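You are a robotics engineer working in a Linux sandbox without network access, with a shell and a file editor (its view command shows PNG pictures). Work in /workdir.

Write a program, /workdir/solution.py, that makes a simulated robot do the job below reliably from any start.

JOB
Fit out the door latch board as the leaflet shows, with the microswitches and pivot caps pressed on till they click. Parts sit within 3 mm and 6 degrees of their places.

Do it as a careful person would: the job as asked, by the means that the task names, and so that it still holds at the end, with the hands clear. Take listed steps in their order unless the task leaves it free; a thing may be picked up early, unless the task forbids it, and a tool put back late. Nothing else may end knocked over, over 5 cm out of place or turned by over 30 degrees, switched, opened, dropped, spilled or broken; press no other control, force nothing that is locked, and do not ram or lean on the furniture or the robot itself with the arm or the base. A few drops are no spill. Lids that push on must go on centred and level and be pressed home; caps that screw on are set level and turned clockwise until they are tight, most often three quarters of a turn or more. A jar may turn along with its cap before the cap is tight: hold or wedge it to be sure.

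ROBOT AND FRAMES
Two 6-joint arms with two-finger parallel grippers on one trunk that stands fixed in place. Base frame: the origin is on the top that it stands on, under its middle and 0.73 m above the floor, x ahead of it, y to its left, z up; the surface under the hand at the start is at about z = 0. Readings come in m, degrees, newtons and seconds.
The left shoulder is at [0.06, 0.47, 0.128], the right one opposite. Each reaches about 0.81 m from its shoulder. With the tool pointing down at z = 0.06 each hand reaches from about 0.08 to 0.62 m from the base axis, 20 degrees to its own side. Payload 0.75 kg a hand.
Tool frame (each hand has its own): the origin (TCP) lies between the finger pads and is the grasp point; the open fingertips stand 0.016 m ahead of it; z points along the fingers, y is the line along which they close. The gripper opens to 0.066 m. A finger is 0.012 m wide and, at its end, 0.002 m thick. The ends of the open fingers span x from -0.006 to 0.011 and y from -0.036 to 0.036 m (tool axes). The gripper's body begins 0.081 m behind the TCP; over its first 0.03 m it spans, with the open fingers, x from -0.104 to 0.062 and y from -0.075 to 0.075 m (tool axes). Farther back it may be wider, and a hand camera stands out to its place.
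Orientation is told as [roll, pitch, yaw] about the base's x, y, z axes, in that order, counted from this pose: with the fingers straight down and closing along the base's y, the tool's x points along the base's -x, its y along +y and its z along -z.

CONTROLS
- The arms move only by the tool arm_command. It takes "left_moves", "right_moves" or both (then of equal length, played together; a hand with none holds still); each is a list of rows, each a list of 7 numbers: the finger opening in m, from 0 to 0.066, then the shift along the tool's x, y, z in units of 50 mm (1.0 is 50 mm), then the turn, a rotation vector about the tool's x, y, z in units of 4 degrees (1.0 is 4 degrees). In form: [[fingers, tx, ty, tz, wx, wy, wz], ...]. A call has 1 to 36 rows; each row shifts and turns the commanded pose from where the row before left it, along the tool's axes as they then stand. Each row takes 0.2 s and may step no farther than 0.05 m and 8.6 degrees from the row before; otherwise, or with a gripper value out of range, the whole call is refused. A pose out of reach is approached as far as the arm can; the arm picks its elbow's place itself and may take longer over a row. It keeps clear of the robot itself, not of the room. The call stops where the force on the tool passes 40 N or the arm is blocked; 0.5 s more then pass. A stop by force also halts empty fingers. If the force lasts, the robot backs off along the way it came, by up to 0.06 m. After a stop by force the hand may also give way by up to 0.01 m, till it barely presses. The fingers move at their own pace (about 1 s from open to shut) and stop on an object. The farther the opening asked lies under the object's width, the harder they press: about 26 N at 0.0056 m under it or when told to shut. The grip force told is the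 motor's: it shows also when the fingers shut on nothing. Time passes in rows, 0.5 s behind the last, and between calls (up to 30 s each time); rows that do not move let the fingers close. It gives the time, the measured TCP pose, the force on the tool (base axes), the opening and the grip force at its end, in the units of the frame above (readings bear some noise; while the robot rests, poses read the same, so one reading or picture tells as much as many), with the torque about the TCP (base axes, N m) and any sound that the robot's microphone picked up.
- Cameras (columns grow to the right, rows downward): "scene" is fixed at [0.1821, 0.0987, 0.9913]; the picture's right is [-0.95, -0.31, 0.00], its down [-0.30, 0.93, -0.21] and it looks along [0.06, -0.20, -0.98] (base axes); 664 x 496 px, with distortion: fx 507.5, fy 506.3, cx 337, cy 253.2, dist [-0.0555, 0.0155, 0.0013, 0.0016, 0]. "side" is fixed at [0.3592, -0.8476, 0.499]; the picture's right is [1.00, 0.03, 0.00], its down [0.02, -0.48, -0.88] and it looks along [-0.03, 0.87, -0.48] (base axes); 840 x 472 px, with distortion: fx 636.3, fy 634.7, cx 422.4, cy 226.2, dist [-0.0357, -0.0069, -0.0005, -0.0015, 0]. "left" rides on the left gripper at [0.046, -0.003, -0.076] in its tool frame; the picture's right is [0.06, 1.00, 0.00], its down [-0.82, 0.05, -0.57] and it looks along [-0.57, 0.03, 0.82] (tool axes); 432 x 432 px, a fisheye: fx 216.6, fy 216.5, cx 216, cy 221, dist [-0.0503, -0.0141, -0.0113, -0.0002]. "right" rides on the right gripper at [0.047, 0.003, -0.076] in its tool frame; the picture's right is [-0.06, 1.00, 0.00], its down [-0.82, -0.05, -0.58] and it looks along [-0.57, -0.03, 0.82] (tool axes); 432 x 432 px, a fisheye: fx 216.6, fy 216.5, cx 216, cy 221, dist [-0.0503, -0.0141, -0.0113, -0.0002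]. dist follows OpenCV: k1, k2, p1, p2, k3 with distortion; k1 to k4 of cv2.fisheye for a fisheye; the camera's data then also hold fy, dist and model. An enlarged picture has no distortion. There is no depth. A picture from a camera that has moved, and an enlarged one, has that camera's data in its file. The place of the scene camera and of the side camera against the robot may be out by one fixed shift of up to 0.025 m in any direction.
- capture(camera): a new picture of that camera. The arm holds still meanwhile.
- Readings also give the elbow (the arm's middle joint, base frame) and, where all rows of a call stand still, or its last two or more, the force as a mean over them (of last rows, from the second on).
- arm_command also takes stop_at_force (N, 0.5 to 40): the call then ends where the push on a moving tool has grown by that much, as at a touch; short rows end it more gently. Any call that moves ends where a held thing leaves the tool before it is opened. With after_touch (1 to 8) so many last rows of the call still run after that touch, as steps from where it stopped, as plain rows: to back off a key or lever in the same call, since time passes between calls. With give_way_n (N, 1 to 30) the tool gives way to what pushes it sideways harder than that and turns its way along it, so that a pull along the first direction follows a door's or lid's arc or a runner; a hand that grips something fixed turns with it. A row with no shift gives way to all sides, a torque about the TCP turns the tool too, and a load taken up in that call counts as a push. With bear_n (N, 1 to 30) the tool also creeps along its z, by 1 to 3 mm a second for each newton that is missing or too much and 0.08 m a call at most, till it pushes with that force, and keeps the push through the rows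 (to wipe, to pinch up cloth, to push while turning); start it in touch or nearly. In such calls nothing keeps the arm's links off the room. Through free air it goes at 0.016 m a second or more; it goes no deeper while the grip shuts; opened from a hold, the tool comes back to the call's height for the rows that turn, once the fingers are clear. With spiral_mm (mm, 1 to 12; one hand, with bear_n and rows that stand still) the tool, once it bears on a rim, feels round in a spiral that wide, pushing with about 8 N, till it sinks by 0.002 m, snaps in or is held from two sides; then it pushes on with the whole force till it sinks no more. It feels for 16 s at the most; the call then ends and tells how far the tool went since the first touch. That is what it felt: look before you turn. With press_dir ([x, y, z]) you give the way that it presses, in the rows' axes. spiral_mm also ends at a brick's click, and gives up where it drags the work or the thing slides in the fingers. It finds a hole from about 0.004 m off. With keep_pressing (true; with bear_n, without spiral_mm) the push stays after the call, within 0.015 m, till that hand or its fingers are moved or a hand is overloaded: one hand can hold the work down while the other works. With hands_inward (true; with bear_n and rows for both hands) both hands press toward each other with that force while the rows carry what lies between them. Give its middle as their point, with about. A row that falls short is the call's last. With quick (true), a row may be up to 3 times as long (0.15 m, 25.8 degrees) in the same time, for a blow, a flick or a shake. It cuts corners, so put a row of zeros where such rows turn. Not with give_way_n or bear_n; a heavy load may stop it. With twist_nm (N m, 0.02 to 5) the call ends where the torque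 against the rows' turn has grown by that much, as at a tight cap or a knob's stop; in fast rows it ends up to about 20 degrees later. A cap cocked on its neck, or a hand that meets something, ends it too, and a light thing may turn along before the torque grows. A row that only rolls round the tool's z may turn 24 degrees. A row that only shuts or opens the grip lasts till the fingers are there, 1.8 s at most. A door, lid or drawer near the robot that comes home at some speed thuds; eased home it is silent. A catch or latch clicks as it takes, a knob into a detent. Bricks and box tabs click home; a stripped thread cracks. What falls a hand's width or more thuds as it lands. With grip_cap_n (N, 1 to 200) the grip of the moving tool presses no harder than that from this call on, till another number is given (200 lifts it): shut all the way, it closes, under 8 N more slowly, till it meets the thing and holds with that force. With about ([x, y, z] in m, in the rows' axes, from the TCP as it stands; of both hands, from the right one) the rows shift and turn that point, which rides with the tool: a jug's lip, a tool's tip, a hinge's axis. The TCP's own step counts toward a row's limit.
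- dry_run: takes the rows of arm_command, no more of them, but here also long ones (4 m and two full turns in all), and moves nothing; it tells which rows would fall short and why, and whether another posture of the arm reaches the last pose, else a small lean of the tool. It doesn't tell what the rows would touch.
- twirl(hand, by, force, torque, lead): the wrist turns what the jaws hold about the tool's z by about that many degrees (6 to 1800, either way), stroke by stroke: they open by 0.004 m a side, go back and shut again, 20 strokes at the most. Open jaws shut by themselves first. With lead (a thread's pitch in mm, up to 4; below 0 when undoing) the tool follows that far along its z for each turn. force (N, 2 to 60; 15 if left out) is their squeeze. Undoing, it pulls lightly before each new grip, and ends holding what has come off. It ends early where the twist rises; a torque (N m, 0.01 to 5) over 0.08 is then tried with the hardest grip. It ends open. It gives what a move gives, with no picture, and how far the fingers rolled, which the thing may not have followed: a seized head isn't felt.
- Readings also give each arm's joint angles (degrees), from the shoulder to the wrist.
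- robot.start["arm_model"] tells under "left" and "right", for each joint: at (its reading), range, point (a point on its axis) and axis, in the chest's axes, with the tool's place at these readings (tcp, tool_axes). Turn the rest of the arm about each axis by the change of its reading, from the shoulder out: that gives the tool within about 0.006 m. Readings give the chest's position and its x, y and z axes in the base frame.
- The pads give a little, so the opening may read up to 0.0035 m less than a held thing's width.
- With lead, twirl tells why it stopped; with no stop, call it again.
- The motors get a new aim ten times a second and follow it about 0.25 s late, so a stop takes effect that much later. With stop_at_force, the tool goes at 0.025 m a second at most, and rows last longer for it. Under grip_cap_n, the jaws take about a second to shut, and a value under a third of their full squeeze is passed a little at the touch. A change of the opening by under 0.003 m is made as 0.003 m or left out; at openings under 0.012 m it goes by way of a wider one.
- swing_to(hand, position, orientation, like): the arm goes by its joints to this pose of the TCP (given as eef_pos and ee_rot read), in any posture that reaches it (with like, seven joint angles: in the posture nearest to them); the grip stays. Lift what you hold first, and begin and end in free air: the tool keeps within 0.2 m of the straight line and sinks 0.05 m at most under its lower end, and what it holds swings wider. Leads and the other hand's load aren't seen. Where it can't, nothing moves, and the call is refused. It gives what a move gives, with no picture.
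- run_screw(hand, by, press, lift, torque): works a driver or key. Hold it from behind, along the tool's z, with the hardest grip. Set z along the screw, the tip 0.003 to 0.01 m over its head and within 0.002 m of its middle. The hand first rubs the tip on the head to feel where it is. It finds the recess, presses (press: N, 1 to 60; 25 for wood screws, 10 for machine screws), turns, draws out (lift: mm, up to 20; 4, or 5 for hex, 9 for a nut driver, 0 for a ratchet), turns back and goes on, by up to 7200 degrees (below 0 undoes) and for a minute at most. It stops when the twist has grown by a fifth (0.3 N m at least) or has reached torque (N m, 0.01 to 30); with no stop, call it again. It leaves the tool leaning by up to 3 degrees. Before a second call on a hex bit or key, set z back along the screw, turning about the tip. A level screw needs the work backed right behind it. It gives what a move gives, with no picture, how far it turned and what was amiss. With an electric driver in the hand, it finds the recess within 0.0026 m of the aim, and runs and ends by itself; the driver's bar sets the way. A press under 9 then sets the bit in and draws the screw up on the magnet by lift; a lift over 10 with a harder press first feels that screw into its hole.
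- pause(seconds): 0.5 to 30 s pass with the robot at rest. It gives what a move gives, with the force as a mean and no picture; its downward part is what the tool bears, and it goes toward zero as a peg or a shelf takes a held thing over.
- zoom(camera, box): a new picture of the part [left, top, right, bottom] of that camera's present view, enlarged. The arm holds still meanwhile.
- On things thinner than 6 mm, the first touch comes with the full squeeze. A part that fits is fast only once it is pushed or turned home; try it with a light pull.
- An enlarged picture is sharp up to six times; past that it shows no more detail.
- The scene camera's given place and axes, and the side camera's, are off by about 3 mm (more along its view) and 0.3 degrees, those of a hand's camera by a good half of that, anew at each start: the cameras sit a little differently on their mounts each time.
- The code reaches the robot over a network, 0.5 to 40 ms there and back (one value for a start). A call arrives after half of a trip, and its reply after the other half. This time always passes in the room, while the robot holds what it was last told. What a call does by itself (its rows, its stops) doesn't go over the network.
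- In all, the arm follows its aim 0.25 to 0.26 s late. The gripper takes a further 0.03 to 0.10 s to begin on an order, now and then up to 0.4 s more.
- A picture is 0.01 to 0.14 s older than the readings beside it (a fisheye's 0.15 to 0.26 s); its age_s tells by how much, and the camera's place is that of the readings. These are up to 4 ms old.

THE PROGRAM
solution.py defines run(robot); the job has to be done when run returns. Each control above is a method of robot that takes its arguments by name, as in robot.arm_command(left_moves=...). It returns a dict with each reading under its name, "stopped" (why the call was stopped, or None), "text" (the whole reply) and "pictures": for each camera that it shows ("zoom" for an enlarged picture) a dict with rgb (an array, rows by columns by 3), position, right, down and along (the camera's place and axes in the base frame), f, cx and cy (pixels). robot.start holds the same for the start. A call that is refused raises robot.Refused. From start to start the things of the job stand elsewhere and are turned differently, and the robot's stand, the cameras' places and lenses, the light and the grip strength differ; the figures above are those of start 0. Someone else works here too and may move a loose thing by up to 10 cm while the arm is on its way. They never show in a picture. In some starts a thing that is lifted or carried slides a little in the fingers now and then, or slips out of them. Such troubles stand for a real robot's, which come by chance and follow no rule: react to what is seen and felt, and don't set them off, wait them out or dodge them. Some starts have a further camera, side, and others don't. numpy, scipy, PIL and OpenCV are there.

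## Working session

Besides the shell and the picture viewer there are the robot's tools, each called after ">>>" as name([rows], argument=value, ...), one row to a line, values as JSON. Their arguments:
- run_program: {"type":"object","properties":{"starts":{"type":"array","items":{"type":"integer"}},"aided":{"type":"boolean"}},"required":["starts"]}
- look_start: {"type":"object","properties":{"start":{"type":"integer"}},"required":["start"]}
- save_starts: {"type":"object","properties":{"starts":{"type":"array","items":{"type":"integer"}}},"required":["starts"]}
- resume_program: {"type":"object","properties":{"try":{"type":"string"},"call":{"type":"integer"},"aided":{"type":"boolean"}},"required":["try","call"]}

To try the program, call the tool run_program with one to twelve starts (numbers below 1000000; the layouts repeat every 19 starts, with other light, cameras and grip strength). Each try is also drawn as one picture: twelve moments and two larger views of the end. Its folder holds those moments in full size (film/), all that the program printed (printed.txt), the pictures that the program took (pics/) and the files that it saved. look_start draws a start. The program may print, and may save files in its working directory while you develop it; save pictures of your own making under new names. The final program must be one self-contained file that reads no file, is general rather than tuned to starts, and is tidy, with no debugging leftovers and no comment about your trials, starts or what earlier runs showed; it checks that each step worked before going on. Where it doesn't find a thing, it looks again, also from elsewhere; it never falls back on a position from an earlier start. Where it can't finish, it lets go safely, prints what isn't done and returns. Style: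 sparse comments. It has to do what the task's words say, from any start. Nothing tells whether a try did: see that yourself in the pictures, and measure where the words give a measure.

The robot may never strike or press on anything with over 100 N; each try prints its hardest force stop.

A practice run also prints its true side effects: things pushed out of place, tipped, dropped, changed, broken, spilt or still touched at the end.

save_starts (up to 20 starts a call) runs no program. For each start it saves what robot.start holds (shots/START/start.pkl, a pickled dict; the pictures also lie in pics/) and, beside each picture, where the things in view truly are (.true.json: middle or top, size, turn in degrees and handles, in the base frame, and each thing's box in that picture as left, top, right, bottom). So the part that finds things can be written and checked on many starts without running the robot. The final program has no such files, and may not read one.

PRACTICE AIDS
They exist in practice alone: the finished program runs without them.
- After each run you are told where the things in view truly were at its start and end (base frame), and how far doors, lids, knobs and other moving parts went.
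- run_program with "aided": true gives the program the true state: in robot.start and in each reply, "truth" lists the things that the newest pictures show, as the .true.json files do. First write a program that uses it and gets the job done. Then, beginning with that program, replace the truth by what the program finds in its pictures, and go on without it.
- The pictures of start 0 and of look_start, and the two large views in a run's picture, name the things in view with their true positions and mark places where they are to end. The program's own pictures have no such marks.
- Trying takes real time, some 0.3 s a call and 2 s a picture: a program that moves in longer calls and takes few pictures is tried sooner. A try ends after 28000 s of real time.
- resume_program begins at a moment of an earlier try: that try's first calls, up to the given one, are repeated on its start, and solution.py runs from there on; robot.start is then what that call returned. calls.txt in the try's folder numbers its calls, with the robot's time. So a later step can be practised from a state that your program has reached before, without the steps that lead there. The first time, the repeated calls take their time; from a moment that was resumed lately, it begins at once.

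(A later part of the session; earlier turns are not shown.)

>>> run_program(starts=[4011,4013,4015,4016,4017,4018], aided=true)

```text
start 4011: the program ran to its end; ended at 702 s after 641 calls; force stops 0; side effects: none; picture: runs/027_start4011/film.png
truly, at the start (base frame, m): orange latch lever middle [0.251, -0.2, 0.007], turned 6.0 degrees; yellow latch lever middle [0.223, 0.164, 0.007], turned 30.0 degrees; grey microswitch middle [0.155, 0.201, 0.006], turned -88.0 degrees; red microswitch middle [0.45, -0.143, 0.006], turned -78.0 degrees; blue microswitch middle [0.483, 0.108, 0.006], turned 73.0 degrees; pivot cap middle [0.144, 0.143, 0.006], turned 63.0 degrees; pivot cap middle [0.397, -0.118, 0.006], turned -66.0 degrees; fan wheel middle [0.374, 0.431, 0.024], turned -90.0 degrees; leaflet middle [0.645, 0.024, 0.133], turned -89.0 degrees; terminal cover middle [0.259, 0.44, 0.007], turned -90.0 degrees; diode carton middle [0.639, -0.29, 0.025], turned -99.0 degrees; orange thrust collar middle [0.259, 0.495, 0.004], turned -90.0 degrees; thumb nut middle [0.389, 0.53, 0.01], turned -90.0 degrees; blue spacer middle [0.259, 0.54, 0.01], turned -90.0 degrees
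truly, at the end (base frame, m): orange latch lever middle [0.251, -0.2, 0.007], turned 6.0 degrees; yellow latch lever middle [0.223, 0.165, 0.007], turned 30.0 degrees; grey microswitch middle [0.232, 0.089, 0.02], turned 63.0 degrees; red microswitch middle [0.45, -0.143, 0.006], turned -78.0 degrees; blue microswitch middle [0.483, 0.108, 0.006], turned 73.0 degrees; pivot cap middle [0.144, 0.143, 0.006], turned 63.0 degrees; pivot cap middle [0.397, -0.118, 0.006], turned -66.0 degrees; terminal cover middle [0.259, 0.44, 0.007], turned -90.0 degrees; orange thrust collar middle [0.259, 0.495, 0.004], turned -90.0 degrees; blue spacer middle [0.259, 0.54, 0.01], turned -90.0 degrees; fan wheel middle [0.374, 0.431, 0.024], turned -90.0 degrees; blue spacer middle [0.259, 0.585, 0.01], turned -90.0 degrees; gold bearing strap middle [0.324, 0.56, 0.006], turned -95.0 degrees; thumb nut middle [0.389, 0.53, 0.01], turned -90.0 degrees; fan bracket middle [0.354, 0.71, 0.049], turned -90.0 degrees; new mica cover middle [0.389, -0.685, 0.006], turned -86.0 degrees

start 4013: the program ran to its end; ended at 774 s after 537 calls; force stops 0; side effects: none; picture: runs/027_start4013/film.png
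truly, at the start (base frame, m): orange latch lever middle [0.417, 0.011, 0.007], turned 106.0 degrees; yellow latch lever middle [0.213, -0.042, 0.007], turned -89.0 degrees; grey microswitch middle [0.1, 0.017, 0.006], turned 83.0 degrees; red microswitch middle [0.28, -0.281, 0.006], turned 173.0 degrees; blue microswitch middle [0.406, 0.091, 0.006], turned 47.0 degrees; pivot cap middle [0.402, -0.195, 0.006], turned -173.0 degrees; pivot cap middle [0.263, -0.399, 0.006], turned 152.0 degrees; leaflet middle [0.624, -0.034, 0.133], turned -88.0 degrees; fan wheel middle [0.324, 0.331, 0.024], turned -90.0 degrees; terminal cover middle [0.209, 0.34, 0.007], turned -90.0 degrees; fuse carton middle [0.589, 0.29, 0.018], turned -84.0 degrees; orange thrust collar middle [0.209, 0.395, 0.004], turned -90.0 degrees; thumb nut middle [0.339, 0.43, 0.01], turned -90.0 degrees
truly, at the end (base frame, m): orange latch lever middle [0.417, 0.011, 0.007], turned 106.0 degrees; yellow latch lever middle [0.213, -0.042, 0.007], turned -89.0 degrees; grey microswitch middle [0.328, 0.043, 0.025], turned -90.0 degrees; red microswitch middle [0.31, -0.043, 0.025], turned -90.0 degrees; blue microswitch middle [0.329, -0.119, 0.025], turned -90.0 degrees; pivot cap middle [0.402, -0.195, 0.006], turned -173.0 degrees; pivot cap middle [0.263, -0.399, 0.006], turned 152.0 degrees; blue spacer middle [0.209, 0.44, 0.01], turned -90.0 degrees; blue spacer middle [0.209, 0.485, 0.01], turned -90.0 degrees; orange thrust collar middle [0.209, 0.395, 0.004], turned -90.0 degrees; gold bearing strap middle [0.274, 0.46, 0.006], turned -95.0 degrees; terminal cover middle [0.209, 0.34, 0.007], turned -90.0 degrees; thumb nut middle [0.339, 0.43, 0.01], turned -90.0 degrees; thumb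 nut middle [0.339, 0.485, 0.01], turned -90.0 degrees; fan wheel middle [0.324, 0.331, 0.024], turned -90.0 degrees; fan bracket middle [0.304, 0.61, 0.049], turned -90.0 degrees

start 4015: the program ran to its end; ended at 421 s after 288 calls; force stops 0; side effects: none; picture: runs/027_start4015/film.png
truly, at the start (base frame, m): orange latch lever middle [0.172, -0.041, 0.007], turned 157.0 degrees; yellow latch lever middle [0.448, -0.123, 0.007], turned 97.0 degrees; grey microswitch middle [0.245, 0.131, 0.006], turned 11.0 degrees; red microswitch middle [0.436, -0.22, 0.006], turned 163.0 degrees; blue microswitch middle [0.24, 0.058, 0.006], turned -168.0 degrees; pivot cap middle [0.39, -0.254, 0.006], turned 31.0 degrees; pivot cap middle [0.421, -0.341, 0.006], turned 86.0 degrees; fan wheel middle [0.374, 0.331, 0.024], turned -90.0 degrees; leaflet middle [0.645, -0.046, 0.133], turned -89.0 degrees; terminal cover middle [0.259, 0.34, 0.007], turned -90.0 degrees; orange thrust collar middle [0.259, 0.395, 0.004], turned -90.0 degrees; diode carton middle [0.639, -0.39, 0.025], turned -99.0 degrees; fuse carton middle [0.639, 0.29, 0.018], turned -84.0 degrees; thumb nut middle [0.389, 0.43, 0.01], turned -90.0 degrees; blue spacer middle [0.259, 0.44, 0.01], turned -90.0 degrees
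truly, at the end (base frame, m): orange latch lever middle [0.172, -0.041, 0.007], turned 157.0 degrees; yellow latch lever middle [0.448, -0.123, 0.007], turned 97.0 degrees; grey microswitch middle [0.359, 0.167, 0.02], turned 178.0 degrees; red microswitch middle [0.436, -0.22, 0.006], turned 163.0 degrees; blue microswitch middle [0.24, 0.058, 0.006], turned -168.0 degrees; pivot cap middle [0.39, -0.254, 0.006], turned 31.0 degrees; pivot cap middle [0.421, -0.341, 0.006], turned 86.0 degrees; orange thrust collar middle [0.259, 0.395, 0.004], turned -90.0 degrees; terminal cover middle [0.259, 0.34, 0.007], turned -90.0 degrees; blue spacer middle [0.259, 0.44, 0.01], turned -90.0 degrees; blue spacer middle [0.259, 0.485, 0.01], turned -90.0 degrees; gold bearing strap middle [0.324, 0.46, 0.006], turned -95.0 degrees; fan wheel middle [0.374, 0.331, 0.024], turned -90.0 degrees; thumb nut middle [0.389, 0.43, 0.01], turned -90.0 degrees; thumb nut middle [0.389, 0.485, 0.01], turned -90.0 degrees; fan bracket middle [0.354, 0.61, 0.049], turned -90.0 degrees

start 4016: the program ran to its end; ended at 226 s after 198 calls; force stops 0; side effects: none; picture: runs/027_start4016/film.png
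truly, at the start (base frame, m): orange latch lever middle [0.288, -0.336, 0.007], turned -127.0 degrees; yellow latch lever middle [0.387, 0.183, 0.007], turned -109.0 degrees; grey microswitch middle [0.119, -0.111, 0.006], turned -114.0 degrees; red microswitch middle [0.36, -0.26, 0.006], turned 28.0 degrees; blue microswitch middle [0.218, 0.133, 0.006], turned 44.0 degrees; pivot cap middle [0.17, -0.153, 0.006], turned 70.0 degrees; pivot cap middle [0.193, -0.001, 0.006], turned 136.0 degrees; leaflet middle [0.581, 0.008, 0.133], turned -84.0 degrees; fan wheel middle [0.324, 0.331, 0.024], turned -90.0 degrees; diode carton middle [0.589, -0.39, 0.025], turned -99.0 degrees; terminal cover middle [0.209, 0.34, 0.007], turned -90.0 degrees; fuse carton middle [0.589, 0.29, 0.018], turned -84.0 degrees; orange thrust collar middle [0.209, 0.395, 0.004], turned -90.0 degrees; thumb nut middle [0.339, 0.43, 0.01], turned -90.0 degrees; coupler carton middle [0.579, -0.52, 0.03], turned -87.0 degrees; foot carton middle [0.689, -0.38, 0.025], turned -86.0 degrees
truly, at the end (base frame, m): orange latch lever middle [0.288, -0.336, 0.007], turned -127.0 degrees; yellow latch lever middle [0.387, 0.183, 0.007], turned -109.0 degrees; grey microswitch middle [0.148, 0.006, 0.006], turned -112.0 degrees; red microswitch middle [0.36, -0.26, 0.006], turned 28.0 degrees; blue microswitch middle [0.218, 0.133, 0.006], turned 44.0 degrees; pivot cap middle [0.17, -0.153, 0.006], turned 70.0 degrees; pivot cap middle [0.194, 0.0, 0.006], turned 136.0 degrees; blue spacer middle [0.209, 0.44, 0.01], turned -90.0 degrees; blue spacer middle [0.209, 0.485, 0.01], turned -90.0 degrees; orange thrust collar middle [0.209, 0.395, 0.004], turned -90.0 degrees; terminal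 cover middle [0.209, 0.34, 0.007], turned -90.0 degrees; gold bearing strap middle [0.274, 0.46, 0.006], turned -95.0 degrees; fan wheel middle [0.324, 0.331, 0.024], turned -90.0 degrees; thumb nut middle [0.339, 0.43, 0.01], turned -90.0 degrees; thumb nut middle [0.339, 0.485, 0.01], turned -90.0 degrees; fan bracket middle [0.304, 0.61, 0.049], turned -90.0 degrees

start 4017: the program ran to its end; ended at 1012 s after 780 calls; force stops 0; side effects: none; picture: runs/027_start4017/film.png
truly, at the start (base frame, m): orange latch lever middle [0.285, -0.257, 0.007], turned -98.0 degrees; yellow latch lever middle [0.207, -0.092, 0.007], turned -99.0 degrees; grey microswitch middle [0.4, 0.144, 0.006], turned -66.0 degrees; red microswitch middle [0.482, -0.033, 0.006], turned 19.0 degrees; blue microswitch middle [0.414, 0.213, 0.006], turned -165.0 degrees; pivot cap middle [0.451, -0.12, 0.006], turned 70.0 degrees; pivot cap middle [0.237, -0.169, 0.006], turned -43.0 degrees; fan wheel middle [0.374, 0.331, 0.024], turned -90.0 degrees; terminal cover middle [0.259, 0.34, 0.007], turned -90.0 degrees; leaflet middle [0.658, -0.105, 0.133], turned -90.0 degrees; orange thrust collar middle [0.259, 0.395, 0.004], turned -90.0 degrees; thumb nut middle [0.389, 0.43, 0.01], turned -90.0 degrees; fuse carton middle [0.639, 0.29, 0.018], turned -84.0 degrees; blue spacer middle [0.259, 0.44, 0.01], turned -90.0 degrees; gold bearing strap middle [0.324, 0.46, 0.006], turned -95.0 degrees
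truly, at the end (base frame, m): orange latch lever middle [0.234, 0.074, 0.012], turned 55.0 degrees; yellow latch lever middle [0.207, -0.092, 0.007], turned -99.0 degrees; grey microswitch middle [0.378, 0.043, 0.025], turned -90.0 degrees; red microswitch middle [0.36, -0.043, 0.025], turned -90.0 degrees; blue microswitch middle [0.379, -0.119, 0.025], turned -90.0 degrees; pivot cap middle [0.451, -0.12, 0.006], turned 70.0 degrees; pivot cap middle [0.237, -0.169, 0.006], turned -43.0 degrees; orange thrust collar middle [0.259, 0.395, 0.004], turned -90.0 degrees; terminal cover middle [0.259, 0.34, 0.007], turned -90.0 degrees; fan wheel middle [0.374, 0.331, 0.024], turned -90.0 degrees

start 4018: the program ran to its end; ended at 1044 s after 912 calls; force stops 0; side effects: none; picture: runs/027_start4018/film.png
truly, at the start (base frame, m): orange latch lever middle [0.395, -0.188, 0.007], turned 95.0 degrees; yellow latch lever middle [0.194, 0.147, 0.007], turned -157.0 degrees; grey microswitch middle [0.451, -0.02, 0.006], turned 89.0 degrees; red microswitch middle [0.486, -0.166, 0.006], turned 66.0 degrees; blue microswitch middle [0.386, 0.291, 0.006], turned 158.0 degrees; pivot cap middle [0.285, 0.094, 0.006], turned 46.0 degrees; pivot cap middle [0.309, -0.136, 0.006], turned 120.0 degrees; fan wheel middle [0.374, 0.431, 0.024], turned -90.0 degrees; leaflet middle [0.644, 0.097, 0.133], turned -92.0 degrees; terminal cover middle [0.259, 0.44, 0.007], turned -90.0 degrees; orange thrust collar middle [0.259, 0.495, 0.004], turned -90.0 degrees; diode carton middle [0.639, -0.29, 0.025], turned -99.0 degrees; thumb nut middle [0.389, 0.53, 0.01], turned -90.0 degrees; fuse carton middle [0.639, 0.39, 0.018], turned -84.0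 degrees; blue spacer middle [0.259, 0.54, 0.01], turned -90.0 degrees
truly, at the end (base frame, m): orange latch lever middle [0.242, 0.101, 0.012], turned 77.0 degrees; yellow latch lever middle [0.194, 0.147, 0.007], turned -157.0 degrees; grey microswitch middle [0.379, 0.143, 0.025], turned -90.0 degrees; red microswitch middle [0.36, 0.056, 0.025], turned -90.0 degrees; blue microswitch middle [0.378, -0.019, 0.025], turned -90.0 degrees; pivot cap middle [0.285, 0.094, 0.006], turned 46.0 degrees; pivot cap middle [0.309, -0.136, 0.006], turned 120.0 degrees; terminal cover middle [0.259, 0.44, 0.007], turned -90.0 degrees; orange thrust collar middle [0.259, 0.495, 0.004], turned -90.0 degrees; blue spacer middle [0.259, 0.54, 0.01], turned -90.0 degrees; blue spacer middle [0.259, 0.585, 0.01], turned -90.0 degrees; fan wheel middle [0.374, 0.431, 0.024], turned -90.0 degrees; gold bearing strap middle [0.324, 0.56, 0.006], turned -95.0 degrees; thumb nut middle [0.389, 0.53, 0.01], turned -90.0 degrees; thumb nut middle [0.389, 0.585, 0.01], turned -90.0 degrees; fan bracket middle [0.354, 0.71, 0.049], turned -90.0 degrees
```

```bash
cd /workdir; ls; ls src src_v2; wc -l src/*.py; ls runs | tail -20; cat dev/story.sh
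```

```text
dev
pics
runs
shots
solution.py
src
src_v1
src_v2
start0
v
src:
a_geom.py
b_models.py
c_view.py
d_table.py
e_arm.py
f_parts.py
g_room.py
h_job.py

src_v2:
a_geom.py
b_models.py
c_view.py
d_table.py
e_arm.py
f_parts.py
g_room.py
h_job.py
  188 src/a_geom.py
   87 src/b_models.py
  183 src/c_view.py
   51 src/d_table.py
  227 src/e_arm.py
  176 src/f_parts.py
  123 src/g_room.py
  594 src/h_job.py
 1629 total
025_start4001
025_start4002
025_start4003
025_start4004
025_start4005
025_start4006
025_start4007
025_start4008
026_start4011
026_start4012
026_start4013
026_start4014
026_start4015
026_start4016
027_start4011
027_start4013
027_start4015
027_start4016
027_start4017
027_start4018
#!/bin/bash
for d in "$@"; do echo "== $d"; grep -E "^[a-zLNTF].* |TRUTH|inspect|landing|stop:|Error|thud" /workdir/runs/$d/out.txt | grep -vE "^board|DROPPED|slipped out" | sed -E 's/ (micro|latch |pivot )[a-z]*//; s/\. / /g; s/\.\]/]/g; s/ +/ /g' | cut -c1-130; done
```

```bash
cd /workdir; cat src/h_job.py
```

```text
# ---------------------------------------------------------------- the job

SAFE = 62.0
RELAY = 4.0


def fit_board(views, T, slack, others=()):
    """Fits the board in a whole view of the hand's camera and an enlarged one."""
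    spread = slack * np.array([2, 2, 2, 0.6, 0.6, 0.6])
    rough = fit_shape(BOARD, views[:1], T, spread, (8, 6, 4, 3), others)
    return fit_shape(BOARD, views, rough.T, spread, (5, 3, 2), others, T)


class Job:
    def __init__(self, robot):
        self.robot, self.room = robot, Room(robot)
        self.arms = [Arm(robot, side) for side in ('left', 'right')]
        self.outlook = 0

    # ------------------------------------------------------------ getting about

    def strain(self, arm, H):
        """0 for an easy pose, more near the arm's limits or an obstacle, inf where it can't be."""
        worst = 0.0
        for T in (H, at_height(H, max(H[2, 3], SAFE) + 8)):
            q = arm.solve(T)
            if q is None or q[2] < 24:
                return np.inf
            worst = max(worst, max(42 - q[2], 0) ** 2 / 30 + max(abs(q[5]) - 150, 0) ** 2 / 100)
        room = self.room.headroom(arm, H)
        return worst + max(25 - room, 0) ** 2 / 100 if room > -8 and self.room.may_lean(H) else np.inf

    def travel(self, arm, H, opening=None):
        """Up, across and down to H, going round by the arm's own side where the straight way is tight."""
        height = SAFE + 8
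        if arm.load:
            hang = max(T[2, 3] - apply(T @ arm.held, arm.load.shape.vertices)[:, 2].min() for T in (arm.hand(), H))
            height += max(hang - 8, 0)
        if arm.hand()[2, 3] < height - 20:
            self.rise(arm, height - 14 - arm.hand()[2, 3])
        start = arm.within_reach(at_height(arm.hand(), max(arm.hand()[2, 3], height)))
        end = at_height(H, max(H[2, 3], height))
        need = min(15, self.room.headroom(arm, start) - 3, self.room.headroom(arm, end) - 3)
        routes = [[end]]
        for x, y in itertools.product((270, 330, 210), (0.35, 0.15, 0.55)):
            via = np.array([x, y * arm.pivots[0, 1], (start[2, 3] + end[2, 3]) / 2])
            routes += [[flat(*via, yaw_of(start)), flat(*via, yaw_of(end)), end]]
            routes += [[flat(*via, yaw_of(T)), end] for T in (start, end)]
        for route in routes:
            path = [arm.solve(start)]
            for A, B in zip([start] + route, route):
                leg = arm.line(A, B, path[-1], 25)
                if leg is None or min(self.room.headroom(arm, arm.hand(q)) for q in leg) < need:
                    break
                path += leg
            else:
                arm.run(path, opening)
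                if H[2, 3] < arm.hand()[2, 3] - 6:
                    arm.shift(H, 12)
                return
        raise Setback('no free way')

    def park(self, arm):
        if norm(arm.hand(arm.aim)[:3, 3] - arm.rest[:3, 3]) > 40:
            self.travel(arm, arm.rest, opening=66)

    # ------------------------------------------------------------ the board, from the hand

    def fitted_parts(self, board):
        return [(p.shape, board @ p.goal, 1.0) for p in self.room.parts if p.fitted]

    def calibrate(self, arm):
        """Learns how far the arm's readings are out, from views of the board."""
        board, records, sightings = self.room.board, [], []
        side = np.sign(apply(inv(board), arm.pivots[0])[0])
        for x, y, z, wrist in ((50, -25, 120, 0), (80, 0, 95, 60), (30, -10, 80, 120), (90, 10, 75, -50), (40, 0, 80, -100),
                               (70, -20, 150, 20)):
            centre = apply(board, (side * x, y, z))
            outward = np.degrees(np.arctan2(*(centre - arm.pivots[0])[1::-1]))
            choices = [flat(*(centre + t * unit((arm.pivots[0] - centre) * (1, 1, 0))), outward + wrist) for t in (0, 25, 50, 75)]
            self.travel(arm, min(choices, key=lambda H: self.strain(arm, H)), opening=66)
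            arm.wait(0.5)
            if not records and not arm.find_fingers():
                continue
            views = [arm.look(), arm.look(apply(inv(arm.hand()), centre * (1, 1, 0) + (0, 0, PLATE)), 95)]
            told = inv(arm.eye()) @ board
            reaches = (25, 15, 10, 6, 4) if records else (70, 50, 35, 20, 12, 8, 5)
            rough = fit_shape(BOARD_TOP, [mat_view(views[0])], told, (20, 20, 20, 4, 4, 4), reaches).T
            fit = max((fit_board(views, T, 3) for T in (told, rough)), key=lambda fit: fit.quality)
            print('   cal', round(fit.quality, 2), offset(arm.eye(), board @ inv(fit.T)).round(1))  #DEV
            if fit.quality > 0.6:
                records.append(views)
                sightings.append((arm.q, fit))
                arm.learn(board, sightings)
        sightings = [(q, fit_board(views, inv(arm.hand(q) @ arm.mount) @ board, 1)) for (q, _), views in zip(sightings, records)]
        sightings = [(q, fit) for q, fit in sightings if fit.quality > 0.6]
        misses = arm.learn(board, sightings) if sightings else []
        print('   trim', arm.trim.round(1), np.round(misses, 1), np.round([fit.quality for _, fit in sightings], 2))  #DEV
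        return np.less(misses, 2.5).sum() >= 4

    def sight_board(self, arm, X, held=()):
        """The board's pose as the arm reckons it just now; X is the point of the hand's frame that matters."""
        views = [arm.look(), arm.look(X, 100)]
        T = inv(arm.eye()) @ self.room.board
        fit = fit_board(views, T, 1, self.fitted_parts(T) + list(held))
        print('   board', round(fit.quality, 2), offset(arm.hand(), self.room.board @ inv(fit.T) @ inv(arm.mount)).round(2))  #DEV
        shot('board', views[1], [(BOARD, fit.T, (255, 0, 0), self.fitted_parts(T) + list(held))] + [(s, P, (0, 0, 255)) for s, P, _ in held])  #DEV
        if fit.quality < 0.5:
            raise Setback('the board is not made out')
        return arm.eye() @ fit.T

    def sight_held(self, arm):
        """Updates the pose of the part in the hand, in which it may have slid."""
        part, held = arm.load, arm.held
        pads, half = pose((PAD_MIDDLE, 0, 1)), min(85, 2 * part.shape.radius + 15)
        squared = twist(pose(R=swing(held[:3, :3] @ arm.grasp.line, ACROSS)))[3:]
        near = [(0, 0, yaw) for yaw in (-4, 0, 4)] + [squared / 2, squared]
        far = list(itertools.product([squared[0]], range(-36, 37, 12), range(-36, 37, 6)))
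        for turns, span, half in ((near, 40, half), (far, 70, half + 25)):
            view = arm.look(apply(held, part.shape.centre), half)
            starts = [inv(arm.mount) @ pads @ pose(R=rot(turn)) @ inv(pads) @ held for turn in turns]
            starts = [inv(arm.mount) @ held] + [T for _, T in search_shape(part.shape, view, starts, span, keep=5)]
            spread = (3, 3, 3, 3, 4, 0.01 if part.shape is CAP else 5)
            fit = max((fit_shape(part.shape, [view], T, spread, (10, 7, 5, 3, 2)) for T in starts), key=lambda fit: fit.quality)
            print('   held', round(fit.quality, 2), offset(held, arm.mount @ fit.T).round(1), 'gap', round(arm.gap, 1))  #DEV
            shot('held', view, [(part.shape, fit.T)], 0.7)  #DEV
            if fit.quality > (0.65 if turns is near else 0.5):
                arm.held = arm.mount @ fit.T
                return True
        return False

    # ------------------------------------------------------------ picking up

    def look_near(self, arm, part, X, span):
        """An enlarged picture that holds the part if it is within span of the point X."""
        half = 230 * (part.shape.radius + span + 4) / norm(X - arm.eye()[:3, 3])
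        return arm.look_about(X, np.clip(half, 40, 130))

    def in_the_way(self, arm):
        board = inv(arm.eye()) @ self.room.board
        return [(BOARD, board, -1.5)] + self.fitted_parts(board)

    def sight_lying(self, arm, part, span):
        """Updates a part's place from the hand's camera."""
        view = self.look_near(arm, part, part.middle(), span)
        if part.lies_flat():
            fit = fit_lying(part, view, arm.eye(), at_height(part.place, 0), span)
        else:
            T = inv(arm.eye()) @ part.place
            starts = search_shape(part.shape, view, spun(T, part.shape.centre, (-8, 0, 8)), span * view.f[0] / norm(T[:3, 3]))
            fit = fit_freely(part, view, [T] + [start for _, start in starts], self.in_the_way(arm), 1.5)
        place = arm.eye() @ fit.T
        print('   lying', round(fit.quality, 2), offset(part.place, place).round(1))  #DEV
        shot('lying', view, [(part.shape, fit.T)])  #DEV
        if fit.quality < 0.58 or not part.looks_right(view, fit.T):
            raise Setback('it is not where it was')
        part.place = flat(*place[:3, 3], yaw_of(place)) if part.lies_flat() else place

    def pick(self, arm, part, grasp):
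        def above(z):
            return raised(part.place @ grasp.hold, z)

        self.travel(arm, above(45), opening=grasp.opening)
        arm.wait(0.5)
        self.sight_lying(arm, part, 15)
        arm.shift(above(24))
        arm.settle(above(20), 2, 4, 1.5, 3)
        self.sight_lying(arm, part, 5)
        part.failed_holds.append(grasp.hold)
        part.disturbed = True
        if part.lies_flat():
            self.lower(arm, above(0), 1.0 if self.crowding(part, above(0)) else 2.0)
        else:
            self.lower(arm, above(self.finger_room(part, grasp)[1]), 1.2)
        print('   at grip', offset(arm.hand(), above(0)).round(1), arm.force)  #DEV
        arm.grip(0)
        print('   gap', arm.gap, remarks(arm.reply))  #DEV
        if abs(arm.gap + 1.3 - grasp.width) > 2:
            raise Setback('the fingers missed it')
        arm.load, arm.grasp, arm.held, part.failed_holds = part, grasp, inv(arm.hand()) @ part.place, []
        arm.held[1, 3] -= apply(arm.held, grasp.middle)[1]
        self.rise(arm, 16 if part.lies_flat() else 26)
        if not self.sight_held(arm):
            raise Setback('it is not made out in the hand')

    def lower(self, arm, H, across=2.0):
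        """Comes down to H in short steps that keep the hand over it, or till it touches."""
        before = np.inf
        log = ''  #DEV
        for _ in range(24):
            miss = offset(arm.hand(), H)
            high, over = -miss[2], norm(miss[:2]) < across or arm.load
            log += '(%.1f %.1f %.1f F%.0f)' % (*twist(inv(H) @ arm.hand())[:2], high, arm.force[2])  #DEV
            if arm.force[2] > (7 if before - high < 0.4 and high < 5 else 13) or (-2 < high < 1 and over):
                break
            arm.shift(raised(H, high - min(0.8 * high, 3 * across if over or high > 18 else 1)))
            before = high
        if across < 2 or len(log) > 250 or norm(miss[:3]) > 3: print('   lower', log)  #DEV
        miss = offset(arm.hand(), H)
        if max(norm(miss[:2]), -miss[2]) > (9 if arm.load else 3):
            raise Setback('the hand does not get down to its place')

    def rise(self, arm, by):
        """Goes straight up, in spite of the joints' play."""
        H = raised(arm.hand(), by)
        for _ in range(10):
            short = H[2, 3] - arm.hand()[2, 3]
            if short < 3:
                return
            arm.shift(arm.within_reach(raised(H, min(short, 10) - short)))
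        raise Setback('the hand does not come up')

    def let_go(self, arm, opening, by):
        for _ in range(2):
            arm.relax()
        arm.load = None
        arm.grip(opening)
        self.rise(arm, by)

    def set_down(self, arm):
        """Lays the held part where a hand can take it well: upright, or as near to that as the hand can turn it."""
        part = arm.load
        turns_left, lie = part.landing(arm.held, arm.gap)
        spot = self.relay_spot(arm, lie)
        self.travel(arm, raised(spot @ inv(arm.held), 22))
        arm.wait(0.5)
        self.sight_held(arm)
        turns_left, lie = part.landing(arm.held, arm.gap)
        H = lie @ inv(arm.held)
        H = flat(*apply(spot, part.shape.centre)[:2], 0, yaw_of(arm.hand()) - yaw_of(H)) @ H
        print('   landing', turns_left, 'tilt', round(tilt_of(lie)), 'hand', round(tilt_of(H)), 'low', apply(lie, part.shape.vertices)[:, 2].min().round(1))  #DEV
        arm.settle(raised(H, 20), 6, 8, 3, 2)
        self.lower(arm, raised(H, -2.5))
        place = arm.hand() @ arm.held
        part.place = place if turns_left else on_table(place)
        self.let_go(arm, part.opening + 6, 22)

    # ------------------------------------------------------------ fitting

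    def thread(self, arm, part, H):
        """Feels the part onto its pins or post; H is the hand's pose with the part home."""
        free, touches = 0.0, 0
        log = ''  #DEV
        for _ in range(30):
            miss = offset(arm.hand(), H)
            over, push = -miss[2] - part.entry, arm.force[2] - free
            log += '(%.1f %.1f %.1f F%.0f)' % (*twist(inv(H) @ arm.hand())[:2], over, arm.force[2])  #DEV
            if over < -2.5 or touches > 12:
                break
            if over > 4:
                free, sink = np.clip(arm.force[2], free, 6), min(over - 3, 4)
            elif over > 1.2 and norm(miss[:2]) > 0.9 and push < 2:
                sink = 0.8
            else:
                sink, touches = np.clip(3.2 - push, -1, 2), touches + 1
            arm.shift(at_height(H, arm.hand()[2, 3] - sink))
        print('   thread', log)  #DEV
        return over < -2.5

    def press(self, arm, H, most):
        """Pushes straight down to H and on, till a click, a force of most or the fingers' sliding."""
        log = ''  #DEV
        for _ in range(30):
            miss = offset(arm.hand(), H)
            log += '(%.1f F%.0f)' % (-miss[2], arm.force[2])  #DEV
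            if arm.clicked or norm(arm.force) > 37 or arm.force[2] > most or miss[2] > 2.2:
                break
            step = np.r_[0.08 * arm.force[:2], -np.clip((most - arm.force[2]) / 2, 1.5, 3.5)]
            arm.shift(pose(arm.hand()[:3, 3] + step, rot(miss[3:] / 2) @ arm.hand()[:3, :3]))
        print('   press', log, arm.clicked, arm.force)  #DEV
        return arm.hand()[2, 3] - H[2, 3]

    def insert(self, arm):
        """Brings the held part onto its pins or post, pushes it down and lets go."""
        part = arm.load
        self.travel(arm, raised(self.room.board @ part.goal @ inv(arm.held), part.entry + 16))
        for _ in range(4):
            arm.wait(0.5)
            if not self.sight_held(arm):
                raise Setback('it is not made out in the hand')
            board = self.sight_board(arm, (0, 0, -18), [(part.shape, inv(arm.mount) @ arm.held, 1.0)])
            H = board @ part.goal @ inv(arm.held)
            save(self, 'hover', arm=self.arms.index(arm), part=self.room.parts.index(part), B=board)  #DEV
            arm.clicked = False
            if self.thread(arm, part, H):
                if self.press(arm, H, 33 if part.clicks else 10) < (2.6 if part.clicks else 2) or arm.clicked:
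                    part.place, part.threaded = self.room.board @ part.goal, True
< truncated lines 290-298 >
...lf.room.board @ part.goal
        centre = apply(arm.mount @ T, part.shape.centre)
        board = self.sight_board(arm, centre, [(part.shape, T, 1.0)])
        T = inv(arm.eye()) @ board @ part.goal
        view = arm.look(centre, np.clip(230 * (part.shape.radius + 6) / norm(apply(T, part.shape.centre)), 40, 100))
        spread, others = (1, 1, 2, 2, 2, 0.01 if part.shape is CAP else 3), self.fitted_parts(T @ inv(part.goal))
        fit = max((fit_shape(part.shape, [view], T @ pose((0, 0, z)), spread, (10, 7, 5, 3, 2), others) for z in (0, 2.5)),
                  key=lambda fit: fit.quality)
        print('   check', round(fit.quality, 2), twist(inv(T) @ fit.T).round(1))  #DEV
        shot('check', view, [(part.shape, fit.T)], 0.7)  #DEV
        return board, twist(inv(T) @ fit.T) if fit.quality > 0.45 else None

    def push_home(self, arm, part, board):
        """Presses on the part's top with the fingertips: shut, or astride a lever's post."""
        seat = board @ part.goal
        H = flat(*apply(seat, (0, 0, part.height)), yaw_of(arm.hand()))
        arm.grip(0 if part.clicks else 8)
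        arm.settle(raised(H, 10), 1, 3)
        self.lower(arm, raised(H, 4))
        self.press(arm, H, 35 if part.clicks else 20)
        self.let_go(arm, arm.opening, 14)
        arm.grip(part.opening)

    def finish(self, arm, part):
        """Makes sure that the part is home: a click is heard, or it is seen right down."""
        for push in range(3):
            board, out = self.sight_seated(arm, part)
            if arm.clicked and part.clicks:
                return
            if out is None or norm(out[:2]) > 2.5 or abs(out[5]) > 5:
                part.threaded = False
                raise Setback('it is not seen in its place')
            if out[2] < (0.8 if part.clicks else 1.5) and (push or not part.clicks):
                return
            self.push_home(arm, part, board)
        if not arm.clicked:
            raise Setback('it does not go home')

    # ------------------------------------------------------------ planning

    def crowding(self, part, H):
        """0 where the open fingers have room at H, inf where they have none."""
        room = self.room.elbow_room(apply(H, finger_skin(part.opening)), part)
        return max(6 - room, 0) ** 2 / 4 if room > 0.3 else np.inf

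    def finger_room(self, part, grasp):
        """As crowding, for a fallen part; also how much higher the fingers had best stay."""
        skin, choices = apply(grasp.hold, finger_skin(grasp.opening)), []
        for lift in (0, 1.5, 3):
            X = apply(raised(part.place, lift), skin)
            room = min(X[:, 2].min() + 0.5, self.room.elbow_room(X, part), part.shape.distance(apply(inv(part.place), X)) + 1)
            choices.append((lift ** 2 / 2 + max(3 - room, 0) ** 2 if room > 0.7 else np.inf, -lift))
        cost, lower = min(choices)
        return cost, -lower

    def pick_cost(self, arm, part, H):
        return self.strain(arm, H) + self.crowding(part, H)

    def seat_holds(self, part):
        """Every arm and turn of the hand that can bring the part to its seat, with its cost."""
        costs = [(self.strain(arm, self.room.board @ part.goal @ part.hold(turn)), arm, turn)
                 for arm in self.arms for turn in part.turns]
        return sorted((c for c in costs if np.isfinite(c[0])), key=lambda c: c[0])

    def plan_fallen(self, part):
        """The cheapest way to take a part that doesn't lie flat: cost, arm, grasp."""
        best = (np.inf, None, None)
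        for cost, grasp in part.grasps_as_fallen():
            if cost >= best[0]:
                break
            H = part.place @ grasp.hold
            if self.room.may_lean(raised(H, 1.5)):
                crowding, lift = self.finger_room(part, grasp)
                cost += crowding + part.misgiving(grasp.hold)
                for arm in self.arms:
                    if cost < best[0] and norm((H[:3, 3] - arm.pivots[0])[:2]) < 720:
                        best = min(best, (cost + self.strain(arm, raised(H, lift)), arm, grasp), key=lambda way: way[0])
        return best

    def plan(self, part):
        """The cheapest way to take the part: cost, arm, grasp, and whether it can go straight to its seat."""
        if not part.lies_flat():
            return *self.plan_fallen(part), False
        onward = {(arm, turn): cost for cost, arm, turn in self.seat_holds(part)}
        leans = [(0, 0)] + list(itertools.product((6, 12, 18, 24), range(0, 360, 45)))
        best = (np.inf, None, None, False)
        for (angle, heading), turn, aside in itertools.product(leans, part.turns, (0, 3, -3, 5.2, -5.2)):
            cost = angle / 6 + max(abs(aside) - 1, 0) ** 2 / 4
            if cost + RELAY * (angle > 0) >= best[0]:
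                continue
            hold = part.hold(turn, rot([0, 0, heading]) @ (angle, 0, 0), aside)
            cost += part.shallowness(hold) + part.misgiving(hold) + self.crowding(part, part.place @ hold)
            for arm in self.arms:
                direct = angle == 0 and onward.get((arm, turn), np.inf) < RELAY + min(onward.values(), default=0)
                total = cost + (onward[arm, turn] - min(onward.values()) if direct else RELAY)
                if total < best[0] and norm((part.place[:3, 3] - arm.pivots[0])[:2]) < 720:
                    total += self.strain(arm, part.place @ hold)
                    best = min(best, (total, arm, part.grasp(hold), direct), key=lambda way: way[0])
        return best

    def relay_spot(self, arm, lie):
        """A free place for the part in this hand, lying so, from which a hand can take it to its seat."""
        part, held = arm.load, arm.held
        holds, best = self.seat_holds(part), (np.inf, None)
        takers = [taker for cost, taker, _ in holds if cost <= holds[0][0] + 1]
        spots = [np.array([x, y, 0.0]) for x in range(140, 500, 20) for y in range(-300, 301, 20)]

        def awkward(spot):
            reach = [abs(norm((spot - a.pivots[0])[:2]) - 420) for a in (arm, *takers)]
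            return max(reach[0], min(reach[1:])) + norm(spot - self.room.board[:3, 3]) / 4

        spots = [spot for spot in spots if self.room.is_free(spot, part.shape.radius + 18, part)]
        for spot in sorted(spots, key=awkward)[:25]:
            for yaw in yaw_of(arm.hand()) - yaw_of(lie @ inv(held)) + np.array([0, 30, -30, 60, -60, 90, -90, 120, -120, 150, -150, 180]):
                place = flat(*spot, yaw) @ lie
                cost = self.pick_cost(arm, part, place @ inv(held))
                if cost < best[0] and tilt_of(lie) < 30:
                    cost += min(c - holds[0][0] + self.pick_cost(taker, part, place @ part.hold(turn)) for c, taker, turn in holds)
                best = min(best, (cost, place), key=lambda b: b[0])
                if best[0] < 0.3:
                    return best[1]
        if best[1] is None:
            raise Setback('no place to lay it down')
        return best[1]

    # ------------------------------------------------------------ the steps

    def use(self, arm):
        for other in self.arms:
            if other is not arm:
                self.park(other)

    def lookouts(self, arm):
        """Poses from which the hand's camera overlooks the table."""
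        for x, y, wrist in ((200, 0.35, 0), (330, 0.3, 50), (330, 0.3, -50), (240, 0.3, 130), (240, 0.3, -130)):
            centre = np.array([x, y * arm.pivots[0, 1], 150])
            H = flat(*centre, np.degrees(np.arctan2(*(centre - arm.pivots[0])[1::-1])) + wrist)
            if np.isfinite(self.strain(arm, H)):
                yield H

    def inspect(self, part, spot):
        """How well the part is made out near a spot, and how it lies. Each time the hand looks from another side."""
        self.outlook += 110
        X = np.array([*spot, 22 if (np.abs(apply(inv(self.room.board), (*spot, 0))[:2]) < (132, 46)).all() else 8])
        choices = [(ahead / 20 + abs(wrap(yaw - self.outlook)) / 90, arm, flat(*spot, SAFE, yaw) @ pose((-ahead, 0, 0)))
                   for arm in self.arms for yaw in range(0, 360, 30) for ahead in (15, 50, 85)]
        cost, arm, H = min(((cost + self.strain(arm, H), arm, H) for cost, arm, H in choices), key=lambda choice: choice[0])
        if not np.isfinite(cost):
            return 0, None
        self.use(arm)
        self.travel(arm, H, opening=66)
        arm.wait(0.5)
        span = 12 + part.shape.radius / 2
        view = self.look_near(arm, part, X, span)
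        fit = fit_fallen(part, view, apply(inv(arm.eye()), X), span, self.in_the_way(arm))
        place = arm.eye() @ fit.T
        middle = apply(place, part.shape.centre)
        print('   inspect', spot.round(), round(fit.quality, 2), fit.count, 'tilt', round(tilt_of(place)), apply(inv(self.room.board), middle).round(), part.looks_right(view, fit.T))  #DEV
        shot('inspect', view, [(part.shape, fit.T)])  #DEV
        twin = any(norm(middle - other.middle()) < 9 for other in self.room.others(part) if other.shape is part.shape)
        if twin or not -4 < middle[2] < 50:
            return 0, None
        if tilt_of(place) < 15 and place[2, 3] < 6:
            level = fit_lying(part, view, arm.eye(), on_table(place), 6)
            if level.quality > fit.quality - 0.07:
                place = on_table(arm.eye() @ level.T)
        return fit.quality, place

    def search_nearby(self, part):
        """Inspects what has changed near where the part was last, and then those places."""
        last = [apply(place, part.shape.centre)[:2] for place in part.trail[:-3:-1]]
        spots = [spot for spot in self.room.newcomers(part) if any(norm(spot - other) < 250 for other in last)]
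        least, sure = (0.72, 0.82) if part.shape is SWITCH and part.colour == 'grey' else (0.6, 0.7)
        for spot in spots[:3] + last:
            quality, place = self.inspect(part, spot)
            if quality > least:
                least, part.place = quality, place
            if quality > sure:
                break
        return part.place is not None

    def locate(self, part):
        """Looks for a part from above, then from the hands. One that has been handled may lie any way up."""
        handled, part.disturbed = part.disturbed, True
        self.use(None)
        if handled and self.search_nearby(part):
            return
        self.use(None)
        if self.room.find(part, self.room.look, self.room.eye) or (not handled and self.search_nearby(part)):
            return
        for arm in self.arms:
            self.use(arm)
            for H in self.lookouts(arm):
                self.travel(arm, H, opening=66)
                arm.wait(0.5)
                if self.room.find(part, arm.look_about, arm.eye(), 4):
                    return
        save(self, 'lost', part=self.room.parts.index(part))  #DEV
        raise Setback('it is not found')

    def attempt(self, part):
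        """Brings the part to its seat, or one stage nearer."""
        if part.threaded:
            _, arm, turn = self.seat_holds(part)[0]
            self.use(arm)
            self.travel(arm, raised(part.place @ part.hold(turn), 24), opening=part.opening)
        else:
            if part.place is None:
                self.locate(part)
            cost, arm, grasp, direct = self.plan(part)
            if not np.isfinite(cost):
                save(self, 'stuck', part=self.room.parts.index(part))  #DEV
                raise Setback('the fingers cannot get at it')
            print(part.name, apply(inv(self.room.board), part.middle()).round(), 'tilt', round(tilt_of(part.place)), arm.side, 'direct' if direct else 'relay', round(cost, 1), 'lean', round(tilt_of(part.place @ grasp.hold)), 'aside', round(apply(inv(grasp.hold), grasp.middle)[1]), 'pinch', grasp.middle, grasp.width, grasp.opening)  #DEV
            self.use(arm)
            self.pick(arm, part, grasp)
            if not direct:
                return self.set_down(arm)
            self.insert(arm)
        self.finish(arm, part)
        part.fitted = True

    def withdraw(self, arm):
        """Lays down what the hand still holds and lifts it clear."""
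        if arm.load and arm.gap > 4:
            self.set_down(arm)
        elif arm.load:
            arm.load.trail.append(arm.load.place)
            arm.load.place, arm.load = arm.hand() @ arm.held, None
        if arm.hand()[2, 3] < SAFE:
            arm.grip(max(arm.opening, arm.gap + 10, 28))
            self.rise(arm, SAFE - arm.hand()[2, 3])
        arm.anchor()

    def dare(self, what, step, *arguments):
        """Runs a step; tells what went wrong, if anything did."""
        try:
            step(*arguments)
            return True
        except (Setback, self.robot.Refused) as trouble:
            print(f'{what}: {trouble}')
            save(self, 'setback')  #DEV
            return False

    def fit(self, part):
        for _ in range(14):
            if self.dare(part.name, self.attempt, part):
                if part.fitted:
                    return True
                continue
            for arm in self.arms:
                if not any(self.dare(f'{arm.side} hand', self.withdraw, arm) for _ in range(3)):
                    return False
            if part.place is not None and not part.threaded:
                part.trail.append(part.place)
                part.place = None
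        return False

    def share_caps(self):
        """Gives each post the cap that is easier to bring to it."""
        caps = self.room.parts[-2:]
        if all(cap.place is not None for cap in caps):
            costs = []
            for _ in range(2):
                caps[0].place, caps[1].place = caps[1].place, caps[0].place
                costs.append(sum(self.plan(cap)[0] for cap in caps))
            if costs[0] < costs[1]:
                caps[0].place, caps[1].place = caps[1].place, caps[0].place

    def prepare(self):
        for arm in self.arms:
            arm.move(arm.rest)
        if not self.room.find_board():
            raise Setback('it is not found')
        for part in self.room.parts:
            self.room.find(part, self.room.look, self.room.eye)
        for arm in self.arms:
            if not (self.calibrate(arm) or self.calibrate(arm)):
                raise Setback(f'it is not made out from the {arm.side} hand')
            self.park(arm)
        save(self, 'cal')  #DEV

    def run(self):
        if any(self.dare('latch board', self.prepare) for _ in range(2)):
            for part in self.room.parts:
                if part is self.room.parts[-2]:
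                    self.share_caps()
                if not self.fit(part):
                    break
            for arm in self.arms:
                self.dare(f'{arm.side} hand', self.park, arm)
        left = [part.name for part in self.room.parts if not part.fitted]
        print('Not done: ' + ', '.join(left) if left else 'The latch board is fitted out.')


def run(robot):
    Job(robot).run()
```

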